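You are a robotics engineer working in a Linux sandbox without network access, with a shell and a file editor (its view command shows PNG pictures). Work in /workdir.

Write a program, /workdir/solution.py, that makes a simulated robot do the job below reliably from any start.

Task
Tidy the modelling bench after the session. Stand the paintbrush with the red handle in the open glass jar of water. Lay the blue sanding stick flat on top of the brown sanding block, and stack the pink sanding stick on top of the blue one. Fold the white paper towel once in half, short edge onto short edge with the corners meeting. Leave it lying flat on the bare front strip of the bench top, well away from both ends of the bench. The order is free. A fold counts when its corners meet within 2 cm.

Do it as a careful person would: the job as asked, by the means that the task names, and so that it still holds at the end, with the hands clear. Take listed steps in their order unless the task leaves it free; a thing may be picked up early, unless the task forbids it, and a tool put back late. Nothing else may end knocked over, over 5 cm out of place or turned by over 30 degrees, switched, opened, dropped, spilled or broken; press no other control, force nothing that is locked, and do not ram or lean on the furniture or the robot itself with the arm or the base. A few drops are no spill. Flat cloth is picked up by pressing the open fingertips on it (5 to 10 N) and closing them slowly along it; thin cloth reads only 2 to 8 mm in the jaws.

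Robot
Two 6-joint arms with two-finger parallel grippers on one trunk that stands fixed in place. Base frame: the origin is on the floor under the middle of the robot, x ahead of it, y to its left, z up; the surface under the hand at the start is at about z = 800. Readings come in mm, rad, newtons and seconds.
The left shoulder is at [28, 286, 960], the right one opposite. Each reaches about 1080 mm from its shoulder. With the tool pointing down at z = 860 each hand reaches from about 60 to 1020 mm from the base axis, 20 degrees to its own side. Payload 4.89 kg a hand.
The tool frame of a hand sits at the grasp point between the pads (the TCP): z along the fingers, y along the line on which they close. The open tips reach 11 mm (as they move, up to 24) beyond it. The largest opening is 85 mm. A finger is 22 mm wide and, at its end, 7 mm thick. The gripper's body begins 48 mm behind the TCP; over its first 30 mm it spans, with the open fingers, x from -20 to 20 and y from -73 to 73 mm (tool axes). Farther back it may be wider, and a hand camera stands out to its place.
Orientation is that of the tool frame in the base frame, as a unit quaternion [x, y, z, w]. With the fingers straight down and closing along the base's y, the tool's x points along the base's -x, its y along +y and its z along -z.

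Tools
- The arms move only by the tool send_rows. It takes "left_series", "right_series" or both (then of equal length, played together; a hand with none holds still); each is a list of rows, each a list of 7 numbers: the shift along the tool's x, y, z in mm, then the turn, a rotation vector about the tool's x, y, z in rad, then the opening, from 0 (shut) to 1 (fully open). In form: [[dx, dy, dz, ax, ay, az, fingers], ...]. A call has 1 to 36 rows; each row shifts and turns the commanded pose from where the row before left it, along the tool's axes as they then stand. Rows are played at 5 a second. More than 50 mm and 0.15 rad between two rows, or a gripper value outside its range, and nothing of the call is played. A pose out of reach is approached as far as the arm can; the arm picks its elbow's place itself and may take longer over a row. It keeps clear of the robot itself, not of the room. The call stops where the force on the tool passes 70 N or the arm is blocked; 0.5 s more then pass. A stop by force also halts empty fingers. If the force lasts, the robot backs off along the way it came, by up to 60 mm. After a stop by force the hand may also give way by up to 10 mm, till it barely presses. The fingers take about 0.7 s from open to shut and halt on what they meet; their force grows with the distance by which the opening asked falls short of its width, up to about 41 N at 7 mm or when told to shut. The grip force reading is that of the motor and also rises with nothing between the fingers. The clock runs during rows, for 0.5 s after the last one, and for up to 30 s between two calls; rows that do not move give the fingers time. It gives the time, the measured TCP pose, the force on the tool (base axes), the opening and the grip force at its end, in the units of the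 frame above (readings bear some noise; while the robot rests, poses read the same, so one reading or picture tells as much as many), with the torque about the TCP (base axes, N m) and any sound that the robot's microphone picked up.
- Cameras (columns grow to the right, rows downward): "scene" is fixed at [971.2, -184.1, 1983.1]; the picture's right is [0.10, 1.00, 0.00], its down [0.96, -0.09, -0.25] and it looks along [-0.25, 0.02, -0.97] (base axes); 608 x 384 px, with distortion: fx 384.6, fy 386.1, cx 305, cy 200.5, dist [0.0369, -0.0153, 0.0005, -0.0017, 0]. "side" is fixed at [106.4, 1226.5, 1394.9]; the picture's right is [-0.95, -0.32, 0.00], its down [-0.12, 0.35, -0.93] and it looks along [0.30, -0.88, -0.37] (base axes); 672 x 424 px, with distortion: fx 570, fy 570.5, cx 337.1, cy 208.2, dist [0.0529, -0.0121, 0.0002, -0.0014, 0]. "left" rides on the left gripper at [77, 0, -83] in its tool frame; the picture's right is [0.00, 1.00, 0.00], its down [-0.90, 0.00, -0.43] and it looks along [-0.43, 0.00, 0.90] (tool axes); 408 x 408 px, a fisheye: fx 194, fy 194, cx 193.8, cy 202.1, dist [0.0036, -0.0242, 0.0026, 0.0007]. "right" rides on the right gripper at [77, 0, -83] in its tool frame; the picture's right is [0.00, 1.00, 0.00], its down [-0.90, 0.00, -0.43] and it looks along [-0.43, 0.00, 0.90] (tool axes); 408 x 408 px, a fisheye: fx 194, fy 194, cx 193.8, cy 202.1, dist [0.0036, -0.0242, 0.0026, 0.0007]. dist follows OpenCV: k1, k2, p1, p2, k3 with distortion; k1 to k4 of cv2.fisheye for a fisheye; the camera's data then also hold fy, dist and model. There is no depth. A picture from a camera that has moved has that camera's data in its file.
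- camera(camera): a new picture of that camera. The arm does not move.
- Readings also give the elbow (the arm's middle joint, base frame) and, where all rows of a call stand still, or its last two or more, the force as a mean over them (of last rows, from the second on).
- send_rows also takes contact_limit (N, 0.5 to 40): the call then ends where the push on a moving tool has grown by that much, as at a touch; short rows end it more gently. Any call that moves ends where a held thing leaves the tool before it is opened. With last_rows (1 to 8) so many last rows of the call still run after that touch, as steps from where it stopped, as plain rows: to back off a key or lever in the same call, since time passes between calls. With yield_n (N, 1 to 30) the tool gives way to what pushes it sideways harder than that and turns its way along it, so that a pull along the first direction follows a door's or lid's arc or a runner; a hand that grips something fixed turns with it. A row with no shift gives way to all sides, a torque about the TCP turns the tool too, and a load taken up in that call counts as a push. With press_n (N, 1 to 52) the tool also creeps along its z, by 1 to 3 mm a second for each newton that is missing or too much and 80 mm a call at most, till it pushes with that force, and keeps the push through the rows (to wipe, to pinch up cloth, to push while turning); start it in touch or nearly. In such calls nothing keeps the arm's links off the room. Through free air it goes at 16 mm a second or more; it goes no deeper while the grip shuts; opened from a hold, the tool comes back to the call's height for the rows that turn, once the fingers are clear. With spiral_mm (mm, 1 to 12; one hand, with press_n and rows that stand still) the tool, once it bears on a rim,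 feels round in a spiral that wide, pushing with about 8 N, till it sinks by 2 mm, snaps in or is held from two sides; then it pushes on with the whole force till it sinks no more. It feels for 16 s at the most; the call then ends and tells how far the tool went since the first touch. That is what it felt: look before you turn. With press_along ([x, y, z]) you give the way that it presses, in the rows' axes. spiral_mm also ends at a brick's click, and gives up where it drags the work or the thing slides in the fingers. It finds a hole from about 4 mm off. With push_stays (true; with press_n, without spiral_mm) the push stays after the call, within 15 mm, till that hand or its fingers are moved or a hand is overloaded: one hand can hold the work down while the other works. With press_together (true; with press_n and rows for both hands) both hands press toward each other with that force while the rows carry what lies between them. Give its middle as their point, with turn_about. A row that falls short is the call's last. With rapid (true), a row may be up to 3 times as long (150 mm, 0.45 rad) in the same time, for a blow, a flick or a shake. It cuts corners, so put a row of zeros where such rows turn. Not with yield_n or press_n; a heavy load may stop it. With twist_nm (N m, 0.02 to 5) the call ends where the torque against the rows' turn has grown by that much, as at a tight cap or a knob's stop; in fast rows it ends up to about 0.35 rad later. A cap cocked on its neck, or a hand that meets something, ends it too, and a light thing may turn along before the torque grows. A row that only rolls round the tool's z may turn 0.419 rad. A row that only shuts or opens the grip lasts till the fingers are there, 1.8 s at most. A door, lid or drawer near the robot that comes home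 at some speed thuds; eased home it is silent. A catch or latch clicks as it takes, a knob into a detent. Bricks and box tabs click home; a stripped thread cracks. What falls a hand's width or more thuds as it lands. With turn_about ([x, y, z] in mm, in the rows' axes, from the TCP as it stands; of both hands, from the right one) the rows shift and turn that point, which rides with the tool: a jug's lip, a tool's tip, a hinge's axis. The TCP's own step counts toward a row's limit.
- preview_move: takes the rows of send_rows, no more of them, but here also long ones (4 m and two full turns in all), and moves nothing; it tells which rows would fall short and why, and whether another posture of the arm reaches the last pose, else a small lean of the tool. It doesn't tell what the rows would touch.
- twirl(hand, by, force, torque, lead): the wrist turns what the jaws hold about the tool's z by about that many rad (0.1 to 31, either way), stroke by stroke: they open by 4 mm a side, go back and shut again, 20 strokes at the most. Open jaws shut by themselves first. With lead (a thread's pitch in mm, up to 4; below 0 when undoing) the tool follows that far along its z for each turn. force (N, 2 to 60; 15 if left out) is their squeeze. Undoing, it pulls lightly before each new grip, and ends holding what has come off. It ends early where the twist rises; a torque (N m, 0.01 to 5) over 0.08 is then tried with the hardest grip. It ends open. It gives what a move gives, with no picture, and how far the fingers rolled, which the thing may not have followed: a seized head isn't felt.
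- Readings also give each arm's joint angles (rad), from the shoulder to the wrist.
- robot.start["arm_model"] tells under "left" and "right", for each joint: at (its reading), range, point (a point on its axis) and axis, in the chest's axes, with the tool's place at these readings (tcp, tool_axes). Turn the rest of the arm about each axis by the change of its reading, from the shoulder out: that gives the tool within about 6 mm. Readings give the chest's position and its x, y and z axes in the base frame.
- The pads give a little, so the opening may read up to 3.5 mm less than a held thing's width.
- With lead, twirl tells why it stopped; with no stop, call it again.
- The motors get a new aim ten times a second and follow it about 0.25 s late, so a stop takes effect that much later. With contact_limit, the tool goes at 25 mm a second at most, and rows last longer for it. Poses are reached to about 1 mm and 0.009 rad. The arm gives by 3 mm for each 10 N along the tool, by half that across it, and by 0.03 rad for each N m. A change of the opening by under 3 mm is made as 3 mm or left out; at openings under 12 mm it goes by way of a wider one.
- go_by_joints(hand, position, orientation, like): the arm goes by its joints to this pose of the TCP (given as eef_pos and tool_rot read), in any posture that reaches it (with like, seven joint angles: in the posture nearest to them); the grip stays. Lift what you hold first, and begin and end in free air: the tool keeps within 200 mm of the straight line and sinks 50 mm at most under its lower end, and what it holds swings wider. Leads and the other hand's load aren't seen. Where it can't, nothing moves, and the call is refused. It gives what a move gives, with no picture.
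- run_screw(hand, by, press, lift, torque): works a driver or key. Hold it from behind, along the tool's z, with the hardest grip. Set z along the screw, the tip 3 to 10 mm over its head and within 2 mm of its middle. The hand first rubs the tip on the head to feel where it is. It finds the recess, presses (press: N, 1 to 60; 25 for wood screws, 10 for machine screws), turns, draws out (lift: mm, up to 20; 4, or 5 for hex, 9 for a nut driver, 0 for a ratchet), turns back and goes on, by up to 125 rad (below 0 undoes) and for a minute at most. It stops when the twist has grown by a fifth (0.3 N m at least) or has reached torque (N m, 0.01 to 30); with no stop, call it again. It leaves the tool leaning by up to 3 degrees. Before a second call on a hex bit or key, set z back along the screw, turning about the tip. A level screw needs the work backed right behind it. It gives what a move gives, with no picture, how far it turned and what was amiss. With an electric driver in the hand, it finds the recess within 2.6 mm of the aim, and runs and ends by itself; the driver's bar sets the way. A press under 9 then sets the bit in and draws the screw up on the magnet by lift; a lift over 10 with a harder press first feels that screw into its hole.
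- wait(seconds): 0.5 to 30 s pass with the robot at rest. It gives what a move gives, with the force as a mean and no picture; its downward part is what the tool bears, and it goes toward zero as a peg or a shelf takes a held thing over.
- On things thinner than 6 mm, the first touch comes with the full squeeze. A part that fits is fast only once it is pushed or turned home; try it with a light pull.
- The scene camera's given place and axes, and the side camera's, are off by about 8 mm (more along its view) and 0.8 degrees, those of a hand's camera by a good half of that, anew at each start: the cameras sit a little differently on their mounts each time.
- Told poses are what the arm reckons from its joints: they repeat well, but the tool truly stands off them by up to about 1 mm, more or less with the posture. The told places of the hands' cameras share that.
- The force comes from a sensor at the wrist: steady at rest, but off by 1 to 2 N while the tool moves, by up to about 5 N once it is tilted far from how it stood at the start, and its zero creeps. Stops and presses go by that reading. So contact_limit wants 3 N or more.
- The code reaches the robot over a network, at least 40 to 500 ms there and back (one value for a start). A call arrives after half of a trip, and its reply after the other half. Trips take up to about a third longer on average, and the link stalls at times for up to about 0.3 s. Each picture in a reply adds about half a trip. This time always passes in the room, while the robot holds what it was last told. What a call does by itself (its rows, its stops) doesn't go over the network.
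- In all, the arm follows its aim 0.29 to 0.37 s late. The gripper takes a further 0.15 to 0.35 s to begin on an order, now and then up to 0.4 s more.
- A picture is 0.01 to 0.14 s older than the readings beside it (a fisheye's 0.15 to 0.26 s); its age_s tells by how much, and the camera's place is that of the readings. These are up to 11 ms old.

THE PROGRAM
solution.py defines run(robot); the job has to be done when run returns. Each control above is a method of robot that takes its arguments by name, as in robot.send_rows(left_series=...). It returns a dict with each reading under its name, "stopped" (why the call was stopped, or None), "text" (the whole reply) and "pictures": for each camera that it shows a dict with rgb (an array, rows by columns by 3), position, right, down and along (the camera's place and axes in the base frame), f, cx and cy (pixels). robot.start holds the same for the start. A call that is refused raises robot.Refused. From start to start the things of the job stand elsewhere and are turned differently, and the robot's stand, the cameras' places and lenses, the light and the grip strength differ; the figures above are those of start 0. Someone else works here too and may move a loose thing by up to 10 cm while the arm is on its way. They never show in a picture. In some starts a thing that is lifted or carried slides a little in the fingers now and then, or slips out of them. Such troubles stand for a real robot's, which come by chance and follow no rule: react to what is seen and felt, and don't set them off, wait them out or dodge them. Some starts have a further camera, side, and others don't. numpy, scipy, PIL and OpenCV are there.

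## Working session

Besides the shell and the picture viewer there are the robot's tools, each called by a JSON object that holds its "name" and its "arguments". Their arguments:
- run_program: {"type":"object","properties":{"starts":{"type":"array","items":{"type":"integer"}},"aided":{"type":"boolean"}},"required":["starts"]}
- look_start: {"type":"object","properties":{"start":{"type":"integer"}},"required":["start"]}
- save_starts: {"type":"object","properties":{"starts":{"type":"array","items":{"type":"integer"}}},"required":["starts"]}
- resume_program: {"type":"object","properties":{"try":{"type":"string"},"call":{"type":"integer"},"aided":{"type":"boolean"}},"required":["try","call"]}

Start 0 reads:
time_s: 0.0
left_eef_pos: [534.1, 167.1, 1087.6]
left_tool_rot: [0.0, 1.0, 0.0, -0.001]
left_wrist_force: [0.0, 0.0, 0.0]
left_moment: [0.0, 0.0, 0.0]
left_grip_width: 85.3
left_grasp_force: 0.0
left_joint angles: [0.237, 0.077, 0.0, 1.632, 1.709, 1.569, 0.239]
left_elbow: [89.9, 405.9, 1383.9]
right_eef_pos: [623.0, -474.7, 1119.1]
right_tool_rot: [0.0, 1.0, 0.0, 0.0]
right_wrist_force: [0.0, 0.0, 0.0]
right_moment: [0.0, 0.0, 0.0]
right_grip_width: 85.3
right_grasp_force: 0.0
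right_joint angles: [-0.337, 0.138, 0.0, 1.485, 1.621, 1.571, -0.337]
right_elbow: [117.1, -433.1, 1380.8]
chest position: [-0.0, -0.0, 960.1]
chest axes: [[1.0, 0.0, 0.0], [0.0, 1.0, 0.0], [0.0, 0.0, 1.0]]
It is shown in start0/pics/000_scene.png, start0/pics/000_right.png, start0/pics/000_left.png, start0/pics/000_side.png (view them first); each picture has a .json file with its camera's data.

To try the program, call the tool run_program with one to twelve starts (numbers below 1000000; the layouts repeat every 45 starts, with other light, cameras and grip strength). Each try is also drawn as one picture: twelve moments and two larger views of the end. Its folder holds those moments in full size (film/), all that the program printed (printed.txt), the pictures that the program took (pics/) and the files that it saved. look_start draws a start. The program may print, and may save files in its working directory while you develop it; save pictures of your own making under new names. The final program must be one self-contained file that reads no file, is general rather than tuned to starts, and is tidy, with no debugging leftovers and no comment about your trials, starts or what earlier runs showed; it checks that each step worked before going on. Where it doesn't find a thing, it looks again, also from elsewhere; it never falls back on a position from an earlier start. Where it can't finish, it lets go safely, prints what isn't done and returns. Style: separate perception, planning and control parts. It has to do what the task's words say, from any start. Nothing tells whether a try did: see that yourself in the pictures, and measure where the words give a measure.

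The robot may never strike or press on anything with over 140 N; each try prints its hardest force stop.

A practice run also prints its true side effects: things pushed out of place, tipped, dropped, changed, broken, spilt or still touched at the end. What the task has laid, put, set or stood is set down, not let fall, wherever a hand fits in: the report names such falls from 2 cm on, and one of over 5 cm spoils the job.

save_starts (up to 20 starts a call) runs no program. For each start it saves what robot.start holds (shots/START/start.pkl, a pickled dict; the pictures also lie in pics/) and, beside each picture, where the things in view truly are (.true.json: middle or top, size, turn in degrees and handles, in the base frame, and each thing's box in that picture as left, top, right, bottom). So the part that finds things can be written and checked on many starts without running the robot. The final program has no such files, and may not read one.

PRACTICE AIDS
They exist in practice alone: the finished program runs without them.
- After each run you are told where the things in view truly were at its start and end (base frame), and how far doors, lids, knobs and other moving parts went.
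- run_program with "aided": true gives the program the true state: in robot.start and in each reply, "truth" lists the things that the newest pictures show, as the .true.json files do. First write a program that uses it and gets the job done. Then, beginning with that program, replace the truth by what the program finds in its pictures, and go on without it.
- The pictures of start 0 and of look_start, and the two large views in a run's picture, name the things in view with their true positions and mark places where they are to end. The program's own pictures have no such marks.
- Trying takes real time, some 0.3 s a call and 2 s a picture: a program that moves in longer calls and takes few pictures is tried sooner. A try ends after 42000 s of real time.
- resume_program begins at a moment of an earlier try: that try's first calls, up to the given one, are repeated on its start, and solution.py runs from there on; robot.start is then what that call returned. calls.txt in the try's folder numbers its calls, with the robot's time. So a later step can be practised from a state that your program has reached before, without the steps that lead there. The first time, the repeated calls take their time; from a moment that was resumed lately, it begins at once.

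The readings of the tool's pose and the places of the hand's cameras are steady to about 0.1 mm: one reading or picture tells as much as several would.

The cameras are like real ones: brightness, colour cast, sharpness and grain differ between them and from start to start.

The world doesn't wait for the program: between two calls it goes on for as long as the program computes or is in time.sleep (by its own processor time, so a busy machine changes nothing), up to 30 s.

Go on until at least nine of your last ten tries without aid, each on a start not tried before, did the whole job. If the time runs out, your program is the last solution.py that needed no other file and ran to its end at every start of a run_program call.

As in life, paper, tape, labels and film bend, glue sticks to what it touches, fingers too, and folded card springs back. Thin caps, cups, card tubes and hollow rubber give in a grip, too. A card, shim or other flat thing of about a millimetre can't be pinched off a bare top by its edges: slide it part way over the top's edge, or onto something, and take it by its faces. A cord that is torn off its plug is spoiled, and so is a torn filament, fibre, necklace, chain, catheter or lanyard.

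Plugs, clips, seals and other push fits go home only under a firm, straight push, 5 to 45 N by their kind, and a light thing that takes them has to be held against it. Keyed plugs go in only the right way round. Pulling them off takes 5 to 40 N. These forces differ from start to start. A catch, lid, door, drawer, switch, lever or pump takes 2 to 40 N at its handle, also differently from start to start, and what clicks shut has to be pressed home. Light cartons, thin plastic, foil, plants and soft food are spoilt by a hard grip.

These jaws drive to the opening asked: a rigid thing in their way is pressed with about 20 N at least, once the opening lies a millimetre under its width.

```bash
cd /workdir && ls -laR . | head -50 && for f in start0/pics/*.json; do echo $f; cat $f; echo; done; nproc; free -g; python3 -V; pip list 2>/dev/null
```

```text
.:
total 16
drwxr-xr-x  4 agent agent 4096 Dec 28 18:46 .
drwxr-xr-x 22 root  root  4096 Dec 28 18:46 ..
drwxr-xr-x  2 agent agent 4096 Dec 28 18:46 pics
drwxr-xr-x  3 agent agent 4096 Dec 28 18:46 start0

./pics:
total 8
drwxr-xr-x 2 agent agent 4096 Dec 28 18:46 .
drwxr-xr-x 4 agent agent 4096 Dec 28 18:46 ..

./start0:
total 12
drwxr-xr-x 3 agent agent 4096 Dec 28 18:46 .
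drwxr-xr-x 4 agent agent 4096 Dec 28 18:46 ..
drwxr-xr-x 2 agent agent 4096 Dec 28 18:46 pics

./start0/pics:
total 1252
drwxr-xr-x 2 agent agent   4096 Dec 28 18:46 .
drwxr-xr-x 3 agent agent   4096 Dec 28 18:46 ..
-rw-r--r-- 1 agent agent    269 Jan  1  1970 000_left.json
-rw-r--r-- 1 agent agent 264639 Jan  1  1970 000_left.png
-rw-r--r-- 1 agent agent    271 Jan  1  1970 000_right.json
-rw-r--r-- 1 agent agent 256243 Jan  1  1970 000_right.png
-rw-r--r-- 1 agent agent    274 Jan  1  1970 000_scene.json
-rw-r--r-- 1 agent agent 333261 Jan  1  1970 000_scene.png
-rw-r--r-- 1 agent agent    275 Jan  1  1970 000_side.json
-rw-r--r-- 1 agent agent 393933 Jan  1  1970 000_side.png
start0/pics/000_left.json
{"position": [458.2, 167.1, 1171.2], "right": [-0.001, 1.0, -0.0006], "down": [0.9035, 0.0012, 0.4285], "along": [0.4285, -0.0001, -0.9035], "f": 194.0, "cx": 193.8, "cy": 202.1, "fy": 194.0, "dist": [0.0036, -0.0242, 0.0026, 0.0007], "model": "fisheye", "age_s": 0.21}
start0/pics/000_right.json
{"position": [546.5, -474.7, 1201.4], "right": [-0.0001, 1.0, 0.0006], "down": [0.9029, -0.0001, 0.4298], "along": [0.4298, 0.0006, -0.9029], "f": 194.0, "cx": 193.8, "cy": 202.1, "fy": 194.0, "dist": [0.0036, -0.0242, 0.0026, 0.0007], "model": "fisheye", "age_s": 0.226}
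start0/pics/000_scene.json
{"position": [971.2, -184.1, 1983.1], "right": [0.0976, 0.9952, 0.0], "down": [0.9633, -0.0945, -0.2514], "along": [-0.2502, 0.0245, -0.9679], "f": 384.6, "cx": 305.0, "cy": 200.5, "fy": 386.1, "dist": [0.0369, -0.0153, 0.0005, -0.0017, 0], "model": "radial", "age_s": 0.06}
start0/pics/000_side.json
{"position": [106.4, 1226.5, 1394.9], "right": [-0.946, -0.3241, 0.0], "down": [-0.1213, 0.354, -0.9273], "along": [0.3006, -0.8773, -0.3742], "f": 570.0, "cx": 337.1, "cy": 208.2, "fy": 570.5, "dist": [0.0529, -0.0121, 0.0002, -0.0014, 0], "model": "radial", "age_s": 0.096}
2
               total        used        free      shared  buff/cache   available
Mem:               3           0           3           0           0           3
Swap:              0           0           0
Python 3.13.15
```

View /workdir/start0/pics/000_scene.png

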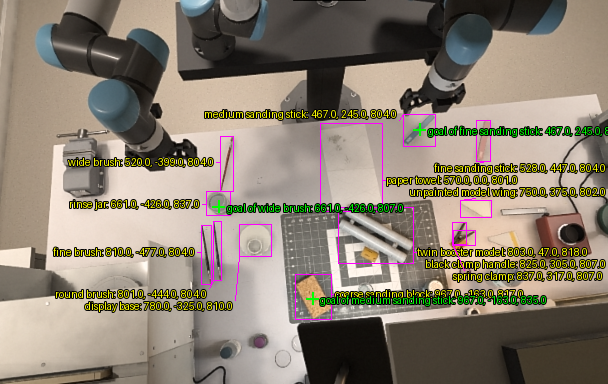

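View /workdir/start0/pics/000_right.png

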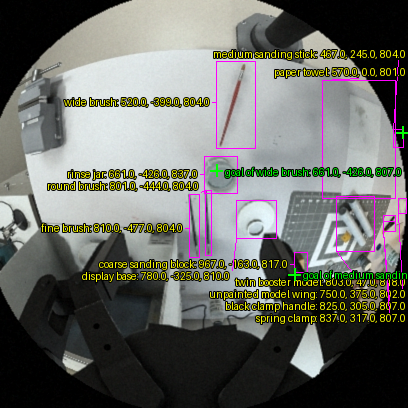

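View /workdir/start0/pics/000_left.png

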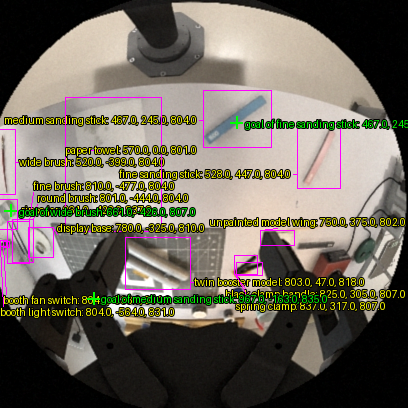

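View /workdir/start0/pics/000_side.png

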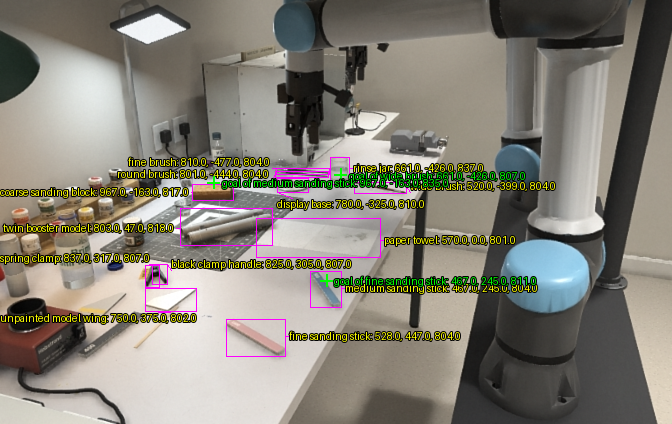

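{"name": "save_starts", "arguments": {"starts": [0,1,2,3,4,5,6,7,8,9,10,11,12,13,14,15,16,17,18,19]}}

```text
shots/0: start.pkl, pics/000_scene.true.json, pics/000_right.true.json, pics/000_left.true.json, pics/000_side.true.json
shots/1: start.pkl, pics/000_scene.true.json, pics/000_right.true.json, pics/000_left.true.json, pics/000_side.true.json
shots/2: start.pkl, pics/000_scene.true.json, pics/000_right.true.json, pics/000_left.true.json, pics/000_side.true.json
shots/3: start.pkl, pics/000_scene.true.json, pics/000_right.true.json, pics/000_left.true.json, pics/000_side.true.json
shots/4: start.pkl, pics/000_scene.true.json, pics/000_right.true.json, pics/000_left.true.json, pics/000_side.true.json
shots/5: start.pkl, pics/000_scene.true.json, pics/000_right.true.json, pics/000_left.true.json, pics/000_side.true.json
shots/6: start.pkl, pics/000_scene.true.json, pics/000_right.true.json, pics/000_left.true.json, pics/000_side.true.json
shots/7: start.pkl, pics/000_scene.true.json, pics/000_right.true.json, pics/000_left.true.json, pics/000_side.true.json
shots/8: start.pkl, pics/000_scene.true.json, pics/000_right.true.json, pics/000_left.true.json, pics/000_side.true.json
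shots/9: start.pkl, pics/000_scene.true.json, pics/000_right.true.json, pics/000_left.true.json, pics/000_side.true.json
shots/10: start.pkl, pics/000_scene.true.json, pics/000_right.true.json, pics/000_left.true.json, pics/000_side.true.json
shots/11: start.pkl, pics/000_scene.true.json, pics/000_right.true.json, pics/000_left.true.json, pics/000_side.true.json
shots/12: start.pkl, pics/000_scene.true.json, pics/000_right.true.json, pics/000_left.true.json, pics/000_side.true.json
shots/13: start.pkl, pics/000_scene.true.json, pics/000_right.true.json, pics/000_left.true.json, pics/000_side.true.json
shots/14: start.pkl, pics/000_scene.true.json, pics/000_right.true.json, pics/000_left.true.json, pics/000_side.true.json
shots/15: start.pkl, pics/000_scene.true.json, pics/000_right.true.json, pics/000_left.true.json, pics/000_side.true.json
shots/16: start.pkl, pics/000_scene.true.json, pics/000_right.true.json, pics/000_left.true.json, pics/000_side.true.json
shots/17: start.pkl, pics/000_scene.true.json, pics/000_right.true.json, pics/000_left.true.json, pics/000_side.true.json
shots/18: start.pkl, pics/000_scene.true.json, pics/000_right.true.json, pics/000_left.true.json, pics/000_side.true.json
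shots/19: start.pkl, pics/000_scene.true.json, pics/000_right.true.json, pics/000_left.true.json, pics/000_side.true.json
```

```bash
cd /workdir && ls shots shots/0 shots/0/pics shots/1/pics; cat shots/0/pics/000_scene.true.json; echo; python3 -c "
import pickle
d=pickle.load(open('shots/0/start.pkl','rb'))
for k,v in d.items():
    if k=='pictures':
        for c,p in v.items(): print(c,{a:(b if a!='rgb' else b.shape) for a,b in p.items()})
    else: print(k,':',v)
"; python3 -c "
import numpy, scipy, cv2, PIL; print(numpy.__version__, scipy.__version__, cv2.__version__, PIL.__version__)
import importlib
for m in ['matplotlib','skimage','sklearn','torch','mujoco']:
    try: importlib.import_module(m); print(m,'ok')
    except Exception as e: print(m,'no')
"
```

```text
shots:
0
1
10
11
12
13
14
15
16
17
18
19
2
3
4
5
6
7
8
9

shots/0:
pics
start.pkl

shots/0/pics:
000_left.json
000_left.png
000_left.true.json
000_right.json
000_right.png
000_right.true.json
000_scene.json
000_scene.png
000_scene.true.json
000_side.json
000_side.png
000_side.true.json

shots/1/pics:
000_left.json
000_left.png
000_left.true.json
000_right.json
000_right.png
000_right.true.json
000_scene.json
000_scene.png
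000_scene.true.json
000_side.json
000_side.png
000_side.true.json
{"time_s": 0.0, "things": [{"name": "wide brush", "centre": [520.0, -399.0, 804.0], "size": [187.0, 8.0, 8.0], "yaw": 165.0, "tilt": 1, "foot_top_z": [798.0, 810.0], "box": [220, 136, 233, 191]}, {"name": "rinse jar", "centre": [661.0, -426.0, 837.0], "size": [60.0, 60.0, 74.0], "yaw": -100.0, "tilt": 0, "foot_top_z": [800.0, 874.0], "box": [206, 191, 230, 215]}, {"name": "medium sanding stick", "centre": [467.0, 245.0, 804.0], "size": [140.0, 19.0, 8.0], "yaw": 130.0, "tilt": 0, "foot_top_z": [800.0, 808.0], "box": [403, 114, 435, 146]}, {"name": "coarse sanding block", "centre": [967.0, -163.0, 817.0], "size": [110.0, 62.0, 30.0], "yaw": -157.0, "tilt": 0, "foot_top_z": [802.0, 832.0], "box": [295, 274, 331, 319]}, {"name": "fine sanding stick", "centre": [528.0, 447.0, 804.0], "size": [140.0, 19.0, 8.0], "yaw": 157.0, "tilt": 0, "foot_top_z": [800.0, 808.0], "box": [476, 120, 490, 161]}, {"name": "paper towel", "centre": [570.0, 0.0, 801.0], "corners": [[714.0, -69.0, 804.0], [705.0, 86.0, 800.0], [426.0, 69.0, 803.0], [436.0, -86.0, 803.0]], "top_z": 804.0, "own_corners": [[436.0, -86.0, 803.0], [714.0, -69.0, 804.0], [705.0, 86.0, 800.0], [426.0, 69.0, 803.0]], "lies_open": 1.0, "box": [320, 123, 382, 211]}, {"name": "bench front", "top": [545.0, -50.0, 800.0], "size": [1200.0, 260.0], "yaw": -90.0}, {"name": "booth fan switch", "centre": [804.0, -536.0, 831.0], "moves": "turns", "axis": [0.0, 1.0, 0.0], "pivot": [808.0, -536.0, 832.0], "now": -13.0, "shut_open": [-13.0, 13.0]}, {"name": "booth light switch", "centre": [804.0, -564.0, 831.0], "moves": "turns", "axis": [0.0, 1.0, 0.0], "pivot": [808.0, -564.0, 832.0], "now": -13.0, "shut_open": [-13.0, 13.0]}, {"name": "round brush", "centre": [801.0,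 -444.0, 804.0], "size": [187.0, 8.0, 8.0], "yaw": 4.0, "tilt": 23, "foot_top_z": [797.0, 811.0], "box": [213, 221, 221, 280]}, {"name": "fine brush", "centre": [810.0, -477.0, 804.0], "size": [187.0, 8.0, 8.0], "yaw": 7.0, "tilt": 22, "foot_top_z": [797.0, 811.0], "box": [201, 225, 211, 284]}, {"name": "display base", "centre": [780.0, -325.0, 810.0], "size": [100.0, 100.0, 20.0], "yaw": -90.0, "tilt": 0, "foot_top_z": [800.0, 820.0], "box": [239, 224, 271, 256]}, {"name": "twin booster model", "centre": [803.0, 47.0, 818.0], "size": [222.0, 75.0, 33.0], "yaw": -126.0, "tilt": 0, "foot_top_z": [802.0, 835.0], "box": [338, 207, 413, 263]}, {"name": "unpainted model wing", "centre": [750.0, 375.0, 802.0], "size": [90.0, 56.0, 4.0], "yaw": -95.0, "tilt": 0, "foot_top_z": [800.0, 804.0], "box": [460, 200, 491, 217]}, {"name": "black clamp handle", "centre": [825.0, 305.0, 807.0], "moves": "turns", "axis": [0.01, 0.0, -1.0], "pivot": [835.0, 307.0, 807.0], "now": -0.0, "shut_open": [0.0, 40.0], "box": [452, 222, 466, 244]}, {"name": "spring clamp", "centre": [837.0, 317.0, 807.0], "size": [74.0, 28.0, 13.0], "yaw": -52.0, "tilt": 0, "foot_top_z": [800.0, 813.0], "box": [453, 230, 475, 245]}]}
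stopped : None
text : time_s: 0.0
left_eef_pos: [534.1, 167.1, 1087.6]
left_tool_rot: [0.0, 1.0, 0.0, -0.001]
left_wrist_force: [0.0, 0.0, 0.0]
left_moment: [0.0, 0.0, 0.0]
left_grip_width: 85.3
left_grasp_force: 0.0
left_joint angles: [0.237, 0.077, 0.0, 1.632, 1.709, 1.569, 0.239]
left_elbow: [89.9, 405.9, 1383.9]
right_eef_pos: [623.0, -474.7, 1119.1]
right_tool_rot: [0.0, 1.0, 0.0, 0.0]
right_wrist_force: [0.0, 0.0, 0.0]
right_moment: [0.0, 0.0, 0.0]
right_grip_width: 85.3
right_grasp_force: 0.0
right_joint angles: [-0.337, 0.138, 0.0, 1.485, 1.621, 1.571, -0.337]
right_elbow: [117.1, -433.1, 1380.8]
chest position: [-0.0, -0.0, 960.1]
chest axes: [[1.0, 0.0, 0.0], [0.0, 1.0, 0.0], [0.0, 0.0, 1.0]]
time_s : 0.0
left_eef_pos : [534.1, 167.1, 1087.6]
left_tool_rot : [0.0, 1.0, 0.0, -0.001]
left_wrist_force : [0.0, 0.0, 0.0]
left_moment : [0.0, 0.0, 0.0]
left_grip_width : 85.3
left_grasp_force : 0.0
left_joint angles : [0.237, 0.077, 0.0, 1.632, 1.709, 1.569, 0.239]
left_elbow : [89.9, 405.9, 1383.9]
right_eef_pos : [623.0, -474.7, 1119.1]
right_tool_rot : [0.0, 1.0, 0.0, 0.0]
right_wrist_force : [0.0, 0.0, 0.0]
right_moment : [0.0, 0.0, 0.0]
right_grip_width : 85.3
right_grasp_force : 0.0
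right_joint angles : [-0.337, 0.138, 0.0, 1.485, 1.621, 1.571, -0.337]
right_elbow : [117.1, -433.1, 1380.8]
chest position : [-0.0, -0.0, 960.1]
chest axes : [[1.0, 0.0, 0.0], [0.0, 1.0, 0.0], [0.0, 0.0, 1.0]]
scene {'position': array([ 971.2, -184.1, 1983.1]), 'right': array([0.0976, 0.9952, 0.    ]), 'down': array([ 0.9633, -0.0945, -0.2514]), 'along': array([-0.2502,  0.0245, -0.9679]), 'f': 384.6, 'cx': 305.0, 'cy': 200.5, 'fy': 386.1, 'dist': array([ 0.0369, -0.0153,  0.0005, -0.0017,  0.    ]), 'model': 'radial', 'age_s': 0.06, 'rgb': (384, 608, 3)}
right {'position': array([ 546.5, -474.7, 1201.4]), 'right': array([-1.e-04,  1.e+00,  6.e-04]), 'down': array([ 9.029e-01, -1.000e-04,  4.298e-01]), 'along': array([ 4.298e-01,  6.000e-04, -9.029e-01]), 'f': 194.0, 'cx': 193.8, 'cy': 202.1, 'fy': 194.0, 'dist': array([ 0.0036, -0.0242,  0.0026,  0.0007]), 'model': 'fisheye', 'age_s': 0.226, 'rgb': (408, 408, 3)}
left {'position': array([ 458.2,  167.1, 1171.2]), 'right': array([-1.e-03,  1.e+00, -6.e-04]), 'down': array([0.9035, 0.0012, 0.4285]), 'along': array([ 4.285e-01, -1.000e-04, -9.035e-01]), 'f': 194.0, 'cx': 193.8, 'cy': 202.1, 'fy': 194.0, 'dist': array([ 0.0036, -0.0242,  0.0026,  0.0007]), 'model': 'fisheye', 'age_s': 0.21, 'rgb': (408, 408, 3)}
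side {'position': array([ 106.4, 1226.5, 1394.9]), 'right': array([-0.946 , -0.3241,  0.    ]), 'down': array([-0.1213,  0.354 , -0.9273]), 'along': array([ 0.3006, -0.8773, -0.3742]), 'f': 570.0, 'cx': 337.1, 'cy': 208.2, 'fy': 570.5, 'dist': array([ 0.0529, -0.0121,  0.0002, -0.0014,  0.    ]), 'model': 'radial', 'age_s': 0.096, 'rgb': (424, 672, 3)}
arm_model : {'left': {'at': [0.23754, 0.07662, 0.0, 1.63241, 1.7078, 1.56957, 0.23824], 'range': [[-2.96706, 2.96706], [-1.65806, 1.95477], [0.0, 0.0], [0.03491, 2.86234], [-1.15192, 4.76475], [-2.96706, 2.96706], [-3.05433, 3.05433]], 'point': [[60.0, 420.0, 0.0], [27.5, 285.9, 0.0], [27.5, 285.9, 0.0], [90.0, 405.5, 423.8], [467.3, 314.2, 369.7], [437.5, 190.7, 369.7], [534.5, 167.1, 269.6]], 'axis': [[0.0, 0.0, -1.0], [0.2354, 0.9719, 0.0], [0.0, 0.0, 0.0], [0.2354, 0.9719, 0.0], [-0.2354, -0.9719, 0.0], [0.9719, -0.2354, -0.0013], [0.0015, 0.0009, 1.0]], 'slides': [False, False, False, False, False, False, False], 'tcp': [534.3, 167.0, 127.6], 'tool_axes': [[-1.0, -0.0007, 0.0015], [-0.0007, 1.0, -0.0009], [-0.0015, -0.0009, -1.0]]}, 'right': {'at': [-0.33615, 0.13701, 0.0, 1.48475, 1.62176, 1.57062, -0.33615], 'range': [[-2.96706, 2.96706], [-1.65806, 1.95477], [0.0, 0.0], [0.03491, 2.86234], [-1.15192, 4.76475], [-2.96706, 2.96706], [-3.05433, 3.05433]], 'point': [[60.0, -420.0, 0.0], [105.5, -289.7, 0.0], [105.5, -289.7, 0.0], [117.1, -432.5, 421.0], [486.7, -561.7, 401.0], [528.6, -441.8, 401.0], [623.0, -474.7, 301.0]], 'axis': [[0.0, 0.0, 1.0], [0.3298, 0.9441, 0.0], [0.0, 0.0, 0.0], [0.3298, 0.9441, 0.0], [-0.3298, -0.9441, 0.0], [-0.9441, 0.3298, 0.0001], [0.0, 0.0001, -1.0]], 'slides': [False, False, False, False, False, False, False], 'tcp': [623.0, -474.7, 159.0], 'tool_axes': [[-1.0, 0.0, 0.0], [0.0, 1.0, 0.0001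], [0.0, 0.0001, -1.0]]}}
2.3.5 1.16.1 4.12.0 12.3.0
matplotlib no
skimage no
sklearn no
torch no
mujoco ok
```

{"name": "save_starts", "arguments": {"starts": [20,21,22,23,24,25,26,27,28,29,30,31,32,33,34,35,36,37,38,39]}}

```text
shots/20: start.pkl, pics/000_scene.true.json, pics/000_right.true.json, pics/000_left.true.json, pics/000_side.true.json
shots/21: start.pkl, pics/000_scene.true.json, pics/000_right.true.json, pics/000_left.true.json, pics/000_side.true.json
shots/22: start.pkl, pics/000_scene.true.json, pics/000_right.true.json, pics/000_left.true.json, pics/000_side.true.json
shots/23: start.pkl, pics/000_scene.true.json, pics/000_right.true.json, pics/000_left.true.json, pics/000_side.true.json
shots/24: start.pkl, pics/000_scene.true.json, pics/000_right.true.json, pics/000_left.true.json, pics/000_side.true.json
shots/25: start.pkl, pics/000_scene.true.json, pics/000_right.true.json, pics/000_left.true.json, pics/000_side.true.json
shots/26: start.pkl, pics/000_scene.true.json, pics/000_right.true.json, pics/000_left.true.json, pics/000_side.true.json
shots/27: start.pkl, pics/000_scene.true.json, pics/000_right.true.json, pics/000_left.true.json, pics/000_side.true.json
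shots/28: start.pkl, pics/000_scene.true.json, pics/000_right.true.json, pics/000_left.true.json, pics/000_side.true.json
shots/29: start.pkl, pics/000_scene.true.json, pics/000_right.true.json, pics/000_left.true.json, pics/000_side.true.json
shots/30: start.pkl, pics/000_scene.true.json, pics/000_right.true.json, pics/000_left.true.json, pics/000_side.true.json
shots/31: start.pkl, pics/000_scene.true.json, pics/000_right.true.json, pics/000_left.true.json, pics/000_side.true.json
shots/32: start.pkl, pics/000_scene.true.json, pics/000_right.true.json, pics/000_left.true.json, pics/000_side.true.json
shots/33: start.pkl, pics/000_scene.true.json, pics/000_right.true.json, pics/000_left.true.json, pics/000_side.true.json
shots/34: start.pkl, pics/000_scene.true.json, pics/000_right.true.json, pics/000_left.true.json, pics/000_side.true.json
shots/35: start.pkl, pics/000_scene.true.json, pics/000_right.true.json, pics/000_left.true.json, pics/000_side.true.json
shots/36: start.pkl, pics/000_scene.true.json, pics/000_right.true.json, pics/000_left.true.json, pics/000_side.true.json
shots/37: start.pkl, pics/000_scene.true.json, pics/000_right.true.json, pics/000_left.true.json, pics/000_side.true.json
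shots/38: start.pkl, pics/000_scene.true.json, pics/000_right.true.json, pics/000_left.true.json, pics/000_side.true.json
shots/39: start.pkl, pics/000_scene.true.json, pics/000_right.true.json, pics/000_left.true.json, pics/000_side.true.json
```

{"name": "save_starts", "arguments": {"starts": [40,41,42,43,44,45,46,47,48,49,50,51,52,53,54,55,56,57,58,59]}}

```text
shots/40: start.pkl, pics/000_scene.true.json, pics/000_right.true.json, pics/000_left.true.json, pics/000_side.true.json
shots/41: start.pkl, pics/000_scene.true.json, pics/000_right.true.json, pics/000_left.true.json, pics/000_side.true.json
shots/42: start.pkl, pics/000_scene.true.json, pics/000_right.true.json, pics/000_left.true.json, pics/000_side.true.json
shots/43: start.pkl, pics/000_scene.true.json, pics/000_right.true.json, pics/000_left.true.json, pics/000_side.true.json
shots/44: start.pkl, pics/000_scene.true.json, pics/000_right.true.json, pics/000_left.true.json, pics/000_side.true.json
shots/45: start.pkl, pics/000_scene.true.json, pics/000_right.true.json, pics/000_left.true.json, pics/000_side.true.json
shots/46: start.pkl, pics/000_scene.true.json, pics/000_right.true.json, pics/000_left.true.json, pics/000_side.true.json
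shots/47: start.pkl, pics/000_scene.true.json, pics/000_right.true.json, pics/000_left.true.json, pics/000_side.true.json
shots/48: start.pkl, pics/000_scene.true.json, pics/000_right.true.json, pics/000_left.true.json, pics/000_side.true.json
shots/49: start.pkl, pics/000_scene.true.json, pics/000_right.true.json, pics/000_left.true.json, pics/000_side.true.json
shots/50: start.pkl, pics/000_scene.true.json, pics/000_right.true.json, pics/000_left.true.json, pics/000_side.true.json
shots/51: start.pkl, pics/000_scene.true.json, pics/000_right.true.json, pics/000_left.true.json, pics/000_side.true.json
shots/52: start.pkl, pics/000_scene.true.json, pics/000_right.true.json, pics/000_left.true.json, pics/000_side.true.json
shots/53: start.pkl, pics/000_scene.true.json, pics/000_right.true.json, pics/000_left.true.json, pics/000_side.true.json
shots/54: start.pkl, pics/000_scene.true.json, pics/000_right.true.json, pics/000_left.true.json, pics/000_side.true.json
shots/55: start.pkl, pics/000_scene.true.json, pics/000_right.true.json, pics/000_left.true.json, pics/000_side.true.json
shots/56: start.pkl, pics/000_scene.true.json, pics/000_right.true.json, pics/000_left.true.json, pics/000_side.true.json
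shots/57: start.pkl, pics/000_scene.true.json, pics/000_right.true.json, pics/000_left.true.json, pics/000_side.true.json
shots/58: start.pkl, pics/000_scene.true.json, pics/000_right.true.json, pics/000_left.true.json, pics/000_side.true.json
shots/59: start.pkl, pics/000_scene.true.json, pics/000_right.true.json, pics/000_left.true.json, pics/000_side.true.json
```

```bash
cd /workdir && mkdir -p dev view && cat > dev/common.py <<'EOF'
import pickle, json, glob, os, numpy as np, cv2
def load(s):
    d=pickle.load(open(f'/workdir/shots/{s}/start.pkl','rb'))
    T={}
    for f in glob.glob(f'/workdir/shots/{s}/pics/*.true.json'):
        for t in json.load(open(f))['things']: T.setdefault(t['name'],t)
    return d,T
def save(name,rgb): cv2.imwrite(f'/workdir/view/{name}.png',np.ascontiguousarray(rgb[...,::-1]))
def tile(ims,n):
    h=max(i.shape[0] for i in ims); w=max(i.shape[1] for i in ims)
    r=(len(ims)+n-1)//n
    o=np.zeros((r*h,n*w,3),np.uint8)
    for k,i in enumerate(ims):
        if i.ndim==2: i=np.dstack([i]*3)
        o[k//n*h:k//n*h+i.shape[0],k%n*w:k%n*w+i.shape[1]]=i
    return o
def label(im,t):
    im=np.ascontiguousarray(im).copy(); cv2.putText(im,str(t),(4,16),0,0.55,(0,0,0),3); cv2.putText(im,str(t),(4,16),0,0.55,(255,255,0),1); return im
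EOF
cd dev && python3 -c "
from common import *
names=set()
for s in range(60):
    d,T=load(s)
    names|=set(T)
    def f(n):
        t=T.get(n)
        return '---' if t is None else '%4d %4d %3d y%4d'%(*t['centre'],t.get('yaw',0))
    tw=T['paper towel']; c=np.array(tw['own_corners']); e=c[1]-c[0]; e2=c[3]-c[0]
    print(s,'|br',f('wide brush'),'|jar',f('rinse jar')[:14],'|bl',f('medium sanding stick'),'|pk',f('fine sanding stick'),'|blk',f('coarse sanding block'),'|tw',f('paper towel')[:14],'%4d %3d %3d'%(np.degrees(np.arctan2(e[1],e[0])),np.linalg.norm(e),np.linalg.norm(e2)),'|',T['bench front']['top'],T['bench front']['yaw'],'side' in d['pictures'])
print(names)
"
python3 -c "
from common import *
for k in range(5):
    save(f'scenes{k}',tile([label(load(s)[0]['pictures']['scene']['rgb'],s) for s in range(k*9,k*9+9)],3))
"
```

```text
0 |br  520 -399 804 y 165 |jar  661 -426 837  |bl  467  245 804 y 130 |pk  528  447 804 y 157 |blk  967 -163 817 y-157 |tw  570    0 801     3 278 155 | [545.0, -50.0, 800.0] -90.0 True
1 |br  714 -342 804 y  94 |jar  583 -463 837  |bl  500  365 804 y-144 |pk  665  289 804 y-149 |blk  893 -247 817 y 168 |tw  620  -50 801     3 278 155 | [595.0, -100.0, 800.0] -90.0 True
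2 |br  471 -525 804 y 105 |jar  505 -261 837  |bl  540  305 804 y-174 |pk  336  405 804 y 120 |blk  769 -172 817 y -15 |tw  470  -50 801     3 278 155 | [445.0, -100.0, 800.0] -90.0 True
3 |br  598 -204 804 y 162 |jar  513 -385 837  |bl  485  434 804 y   5 |pk  533  282 804 y -61 |blk  793 -195 817 y -35 |tw  570    0 801     3 278 155 | [545.0, -50.0, 800.0] -90.0 True
4 |br  525 -290 804 y  38 |jar  677 -352 837  |bl  526  261 804 y  16 |pk  580  403 804 y  19 |blk  830 -236 817 y  59 |tw  620  -50 801     3 278 154 | [595.0, -100.0, 800.0] -90.0 True
5 |br  530 -399 804 y  87 |jar  672 -233 837  |bl  693  284 804 y -95 |pk  650  179 804 y  -7 |blk  885 -154 817 y-148 |tw  620    0 801     3 278 154 | [595.0, -50.0, 800.0] -90.0 True
6 |br  661 -442 804 y 137 |jar  488 -466 837  |bl  656  249 804 y-165 |pk  569  412 804 y  52 |blk 1003 -237 817 y-141 |tw  620  -50 801     3 278 154 | [595.0, -100.0, 800.0] -90.0 True
7 |br  599 -481 804 y -82 |jar  483 -426 837  |bl  673  298 804 y -79 |pk  584  454 804 y 171 |blk  856 -205 817 y 145 |tw  570  -50 801     3 278 155 | [545.0, -100.0, 800.0] -90.0 True
8 |br  293 -295 804 y -49 |jar  367 -475 837  |bl  284  264 804 y -11 |pk  426  373 804 y  19 |blk  727 -245 817 y 166 |tw  370  -50 801     3 278 155 | [345.0, -100.0, 800.0] -90.0 True
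9 |br  465 -483 804 y-163 |jar  518 -254 837  |bl  418  226 804 y 156 |pk  433  457 804 y -58 |blk  722 -194 817 y  89 |tw  520    0 801     3 278 155 | [495.0, -50.0, 800.0] -90.0 True
10 |br  314 -467 804 y  69 |jar  500 -469 837  |bl  368  419 804 y-178 |pk  376  326 804 y  38 |blk  634 -185 817 y  90 |tw  420    0 801     3 278 155 | [395.0, -50.0, 800.0] -90.0 True
11 |br  542 -292 804 y -82 |jar  558 -535 837  |bl  677  229 804 y  86 |pk  502  463 804 y  62 |blk 1039 -203 817 y 127 |tw  620  -50 801     3 278 155 | [595.0, -100.0, 800.0] -90.0 True
12 |br  501 -287 804 y-140 |jar  407 -447 837  |bl  557  248 804 y  53 |pk  406  371 804 y 147 |blk  748 -135 817 y  21 |tw  520    0 801     3 278 155 | [495.0, -50.0, 800.0] -90.0 True
13 |br  443 -489 804 y  78 |jar  520 -420 837  |bl  538  506 804 y  82 |pk  454  288 804 y  99 |blk  873 -152 817 y  46 |tw  570    0 801     3 278 155 | [545.0, -50.0, 800.0] -90.0 True
14 |br  472 -249 804 y-129 |jar  612 -235 837  |bl  633  300 804 y 135 |pk  465  373 804 y  19 |blk  886 -177 817 y-140 |tw  570    0 801     3 278 155 | [545.0, -50.0, 800.0] -90.0 True
15 |br  560 -278 804 y  76 |jar  683 -198 837  |bl  566  364 804 y 131 |pk  660  174 804 y  -6 |blk 1022 -150 817 y-147 |tw  620    0 801     3 278 154 | [595.0, -50.0, 800.0] -90.0 True
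16 |br  733 -292 804 y  94 |jar  627 -486 837  |bl  720  316 804 y  75 |pk  498  286 804 y -40 |blk  850 -202 817 y -20 |tw  620    0 801     3 278 155 | [595.0, -50.0, 800.0] -90.0 True
17 |br  593 -401 804 y  21 |jar  492 -159 837  |bl  700  400 804 y-132 |pk  522  345 804 y-102 |blk  864 -177 817 y -20 |tw  620    0 801     3 278 155 | [595.0, -50.0, 800.0] -90.0 True
18 |br  652 -205 804 y  14 |jar  520 -421 837  |bl  514  342 804 y -28 |pk  490  134 804 y -64 |blk  972 -189 817 y-160 |tw  620   -1 801     3 278 154 | [595.0, -50.0, 800.0] -90.0 True
19 |br  681 -470 804 y  71 |jar  601 -262 837  |bl  630  220 804 y  99 |pk  601  457 804 y 155 |blk  964 -205 817 y  22 |tw  620    0 801     3 278 155 | [595.0, -50.0, 800.0] -90.0 True
20 |br  517 -351 804 y -49 |jar  687 -419 837  |bl  595  187 804 y  52 |pk  699  295 804 y 107 |blk 1038 -243 817 y 146 |tw  620  -50 801     3 278 155 | [595.0, -100.0, 800.0] -90.0 True
21 |br  503 -181 804 y-100 |jar  672 -348 837  |bl  709  290 804 y-116 |pk  578  475 804 y  26 |blk  843 -145 817 y 135 |tw  620    0 801     3 278 154 | [595.0, -50.0, 800.0] -90.0 True
22 |br  469 -311 804 y  79 |jar  646 -378 837  |bl  572  411 804 y -29 |pk  625  273 804 y -85 |blk  937 -155 817 y  72 |tw  620    0 801     3 278 155 | [595.0, -50.0, 800.0] -90.0 True
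23 |br  496 -370 804 y -82 |jar  695 -311 837  |bl  624  398 804 y-123 |pk  622  266 804 y 174 |blk  890 -166 817 y-127 |tw  620    0 801     3 278 155 | [595.0, -50.0, 800.0] -90.0 True
24 |br  428 -490 804 y  80 |jar  571 -403 837  |bl  625  164 804 y 109 |pk  450  205 804 y -48 |blk  977 -166 817 y  57 |tw  570  -50 801     3 278 155 | [545.0, -100.0, 800.0] -90.0 True
25 |br  498 -497 804 y 110 |jar  575 -302 837  |bl  564  361 804 y -74 |pk  464  500 804 y  42 |blk  771 -115 817 y   0 |tw  520    0 801     3 278 155 | [495.0, -50.0, 800.0] -90.0 True
26 |br  285 -489 804 y -85 |jar  372 -360 837  |bl  300  397 804 y  61 |pk  510  265 804 y 118 |blk  827 -101 817 y-172 |tw  420    0 801     3 278 155 | [395.0, -50.0, 800.0] -90.0 True
27 |br  472 -447 804 y -16 |jar  531 -342 837  |bl  578  247 804 y  72 |pk  404  418 804 y  50 |blk  908 -292 817 y-118 |tw  520 -100 801     3 279 155 | [495.0, -150.0, 800.0] -90.0 True
28 |br  288 -199 804 y  89 |jar  278 -433 837  |bl  388  454 804 y -79 |pk  339  223 804 y-156 |blk  764 -163 817 y-115 |tw  420    0 801     3 278 155 | [395.0, -50.0, 800.0] -90.0 True
29 |br  473 -443 804 y  87 |jar  548 -448 837  |bl  701  395 804 y  67 |pk  490  209 804 y -87 |blk  860 -170 817 y 139 |tw  620    0 801     3 278 155 | [595.0, -50.0, 800.0] -90.0 True
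30 |br  313 -437 804 y -74 |jar  431 -160 837  |bl  408  478 804 y  48 |pk  287  471 804 y 121 |blk  572  -81 817 y -16 |tw  370   50 801     3 278 155 | [345.0, 0.0, 800.0] -90.0 True
31 |br  535 -512 804 y -38 |jar  513 -215 837  |bl  483  283 804 y  53 |pk  378  247 804 y 100 |blk  783 -171 817 y  81 |tw  520    0 801     3 278 155 | [495.0, -50.0, 800.0] -90.0 True
32 |br  467 -248 804 y -86 |jar  495 -416 837  |bl  579  337 804 y -58 |pk  407  423 804 y-155 |blk  705 -144 817 y-130 |tw  520    0 801     3 278 155 | [495.0, -50.0, 800.0] -90.0 True
33 |br  321 -373 804 y -93 |jar  517 -266 837  |bl  454  448 804 y -71 |pk  343   90 804 y -84 |blk  755 -193 817 y 168 |tw  470  -50 801     3 278 155 | [445.0, -100.0, 800.0] -90.0 True
34 |br  469 -388 804 y 156 |jar  593 -197 837  |bl  596  252 804 y  93 |pk  509  436 804 y -57 |blk  807 -191 817 y-164 |tw  570    0 801     3 278 155 | [545.0, -50.0, 800.0] -90.0 True
35 |br  581 -504 804 y 160 |jar  671 -294 837  |bl  456  196 804 y 164 |pk  499  382 804 y -24 |blk  851 -154 817 y-180 |tw  570    0 801     3 278 155 | [545.0, -50.0, 800.0] -90.0 True
36 |br  611 -269 804 y-153 |jar  614 -488 837  |bl  498  251 804 y 155 |pk  490  338 804 y  20 |blk  940 -224 817 y 137 |tw  570  -50 801     3 278 155 | [545.0, -100.0, 800.0] -90.0 True
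37 |br  413 -458 804 y-145 |jar  535 -328 837  |bl  615  431 804 y  95 |pk  522  447 804 y-149 |blk  762 -145 817 y  -6 |tw  520    0 801     3 278 155 | [495.0, -50.0, 800.0] -90.0 True
38 |br  582 -467 804 y-110 |jar  689 -409 837  |bl  702  245 804 y 105 |pk  553  446 804 y -27 |blk  821 -239 817 y -10 |tw  620  -50 801     3 278 154 | [595.0, -100.0, 800.0] -90.0 True
39 |br  435 -584 804 y  61 |jar  578 -400 837  |bl  485  429 804 y-170 |pk  485  181 804 y-115 |blk  872 -245 817 y   6 |tw  570  -50 801     3 278 155 | [545.0, -100.0, 800.0] -90.0 True
40 |br  505 -353 804 y 107 |jar  595 -233 837  |bl  594  362 804 y -51 |pk  421  339 804 y 165 |blk  794 -196 817 y  95 |tw  520    0 801     3 278 155 | [495.0, -50.0, 800.0] -90.0 True
41 |br  665 -425 804 y-140 |jar  509 -315 837  |bl  639  434 804 y  90 |pk  524  385 804 y  22 |blk  988 -186 817 y -18 |tw  620    0 801     3 278 155 | [595.0, -50.0, 800.0] -90.0 True
42 |br  597 -575 804 y 175 |jar  642 -435 837  |bl  626  317 804 y   2 |pk  473  178 804 y -99 |blk  823 -177 817 y 167 |tw  620  -50 801     3 278 155 | [595.0, -100.0, 800.0] -90.0 True
43 |br  488 -499 804 y 120 |jar  612 -393 837  |bl  665  379 804 y -45 |pk  516  423 804 y 108 |blk  859 -151 817 y 169 |tw  620    0 801     3 278 154 | [595.0, -50.0, 800.0] -90.0 True
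44 |br  457 -390 804 y  55 |jar  408 -209 837  |bl  579  346 804 y -88 |pk  551  229 804 y -18 |blk  795 -184 817 y -43 |tw  520    0 801     3 278 155 | [495.0, -50.0, 800.0] -90.0 True
45 |br  520 -399 804 y 165 |jar  661 -426 837  |bl  467  245 804 y 130 |pk  528  447 804 y 157 |blk  967 -163 817 y-157 |tw  570    0 801     3 278 155 | [545.0, -50.0, 800.0] -90.0 True
46 |br  714 -342 804 y  94 |jar  583 -463 837  |bl  500  365 804 y-145 |pk  665  289 804 y-149 |blk  893 -247 817 y 168 |tw  620  -50 801     3 278 155 | [595.0, -100.0, 800.0] -90.0 True
47 |br  471 -525 804 y 105 |jar  505 -261 837  |bl  540  305 804 y-174 |pk  336  405 804 y 120 |blk  769 -172 817 y -15 |tw  470  -50 801     3 278 155 | [445.0, -100.0, 800.0] -90.0 True
48 |br  598 -204 804 y 162 |jar  513 -385 837  |bl  485  434 804 y   5 |pk  533  282 804 y -61 |blk  793 -195 817 y -35 |tw  570    0 801     3 278 155 | [545.0, -50.0, 800.0] -90.0 True
49 |br  525 -290 804 y  38 |jar  677 -352 837  |bl  526  261 804 y  16 |pk  580  403 804 y  19 |blk  830 -236 817 y  59 |tw  620  -50 801     3 278 154 | [595.0, -100.0, 800.0] -90.0 True
50 |br  530 -399 804 y  87 |jar  672 -233 837  |bl  693  284 804 y -95 |pk  650  179 804 y  -7 |blk  885 -154 817 y-148 |tw  620    0 801     3 278 154 | [595.0, -50.0, 800.0] -90.0 True
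51 |br  661 -442 804 y 137 |jar  488 -466 837  |bl  656  249 804 y-165 |pk  569  412 804 y  52 |blk 1003 -237 817 y-141 |tw  620  -50 801     3 278 154 | [595.0, -100.0, 800.0] -90.0 True
52 |br  599 -482 804 y -82 |jar  483 -426 837  |bl  673  298 804 y -79 |pk  584  454 804 y 171 |blk  856 -205 817 y 145 |tw  570  -50 801     3 278 155 | [545.0, -100.0, 800.0] -90.0 True
53 |br  293 -295 804 y -49 |jar  367 -475 837  |bl  284  264 804 y -11 |pk  426  373 804 y  19 |blk  727 -245 817 y 167 |tw  370  -50 801     3 278 155 | [345.0, -100.0, 800.0] -90.0 True
54 |br  465 -483 804 y-163 |jar  518 -254 837  |bl  418  226 804 y 156 |pk  433  457 804 y -58 |blk  722 -194 817 y  89 |tw  520    0 801     3 278 155 | [495.0, -50.0, 800.0] -90.0 True
55 |br  314 -467 804 y  69 |jar  500 -469 837  |bl  368  419 804 y-178 |pk  376  326 804 y  38 |blk  634 -185 817 y  90 |tw  420    0 801     3 278 155 | [395.0, -50.0, 800.0] -90.0 True
56 |br  542 -292 804 y -82 |jar  558 -535 837  |bl  677  229 804 y  86 |pk  502  463 804 y  62 |blk 1039 -203 817 y 127 |tw  620  -50 801     3 278 155 | [595.0, -100.0, 800.0] -90.0 True
57 |br  501 -287 804 y-140 |jar  407 -447 837  |bl  557  248 804 y  53 |pk  406  371 804 y 147 |blk  748 -135 817 y  21 |tw  520    0 801     3 278 155 | [495.0, -50.0, 800.0] -90.0 True
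58 |br  443 -489 804 y  78 |jar  520 -420 837  |bl  538  506 804 y  82 |pk  454  288 804 y  99 |blk  873 -152 817 y  46 |tw  570    0 801     3 278 155 | [545.0, -50.0, 800.0] -90.0 True
59 |br  472 -249 804 y-129 |jar  612 -235 837  |bl  633  300 804 y 135 |pk  465  373 804 y  19 |blk  886 -177 817 y-140 |tw  570    0 801     3 278 155 | [545.0, -50.0, 800.0] -90.0 True
{'stirring stick', 'primer jar lid', 'rinse jar', 'fine sanding stick', 'spring clamp', 'medium sanding stick', 'coarse sanding block', 'water cup', 'bench front', 'fine brush', 'cement brush cap', 'booth fan switch', 'twin booster model', 'round brush', 'thinner bottle', 'booth light switch', 'curled sandpaper', 'flat sandpaper', 'unpainted model wing', 'wide brush', 'thinner cap', 'black clamp handle', 'primer jar', 'display base', 'paper towel', 'cutting mat'}
```

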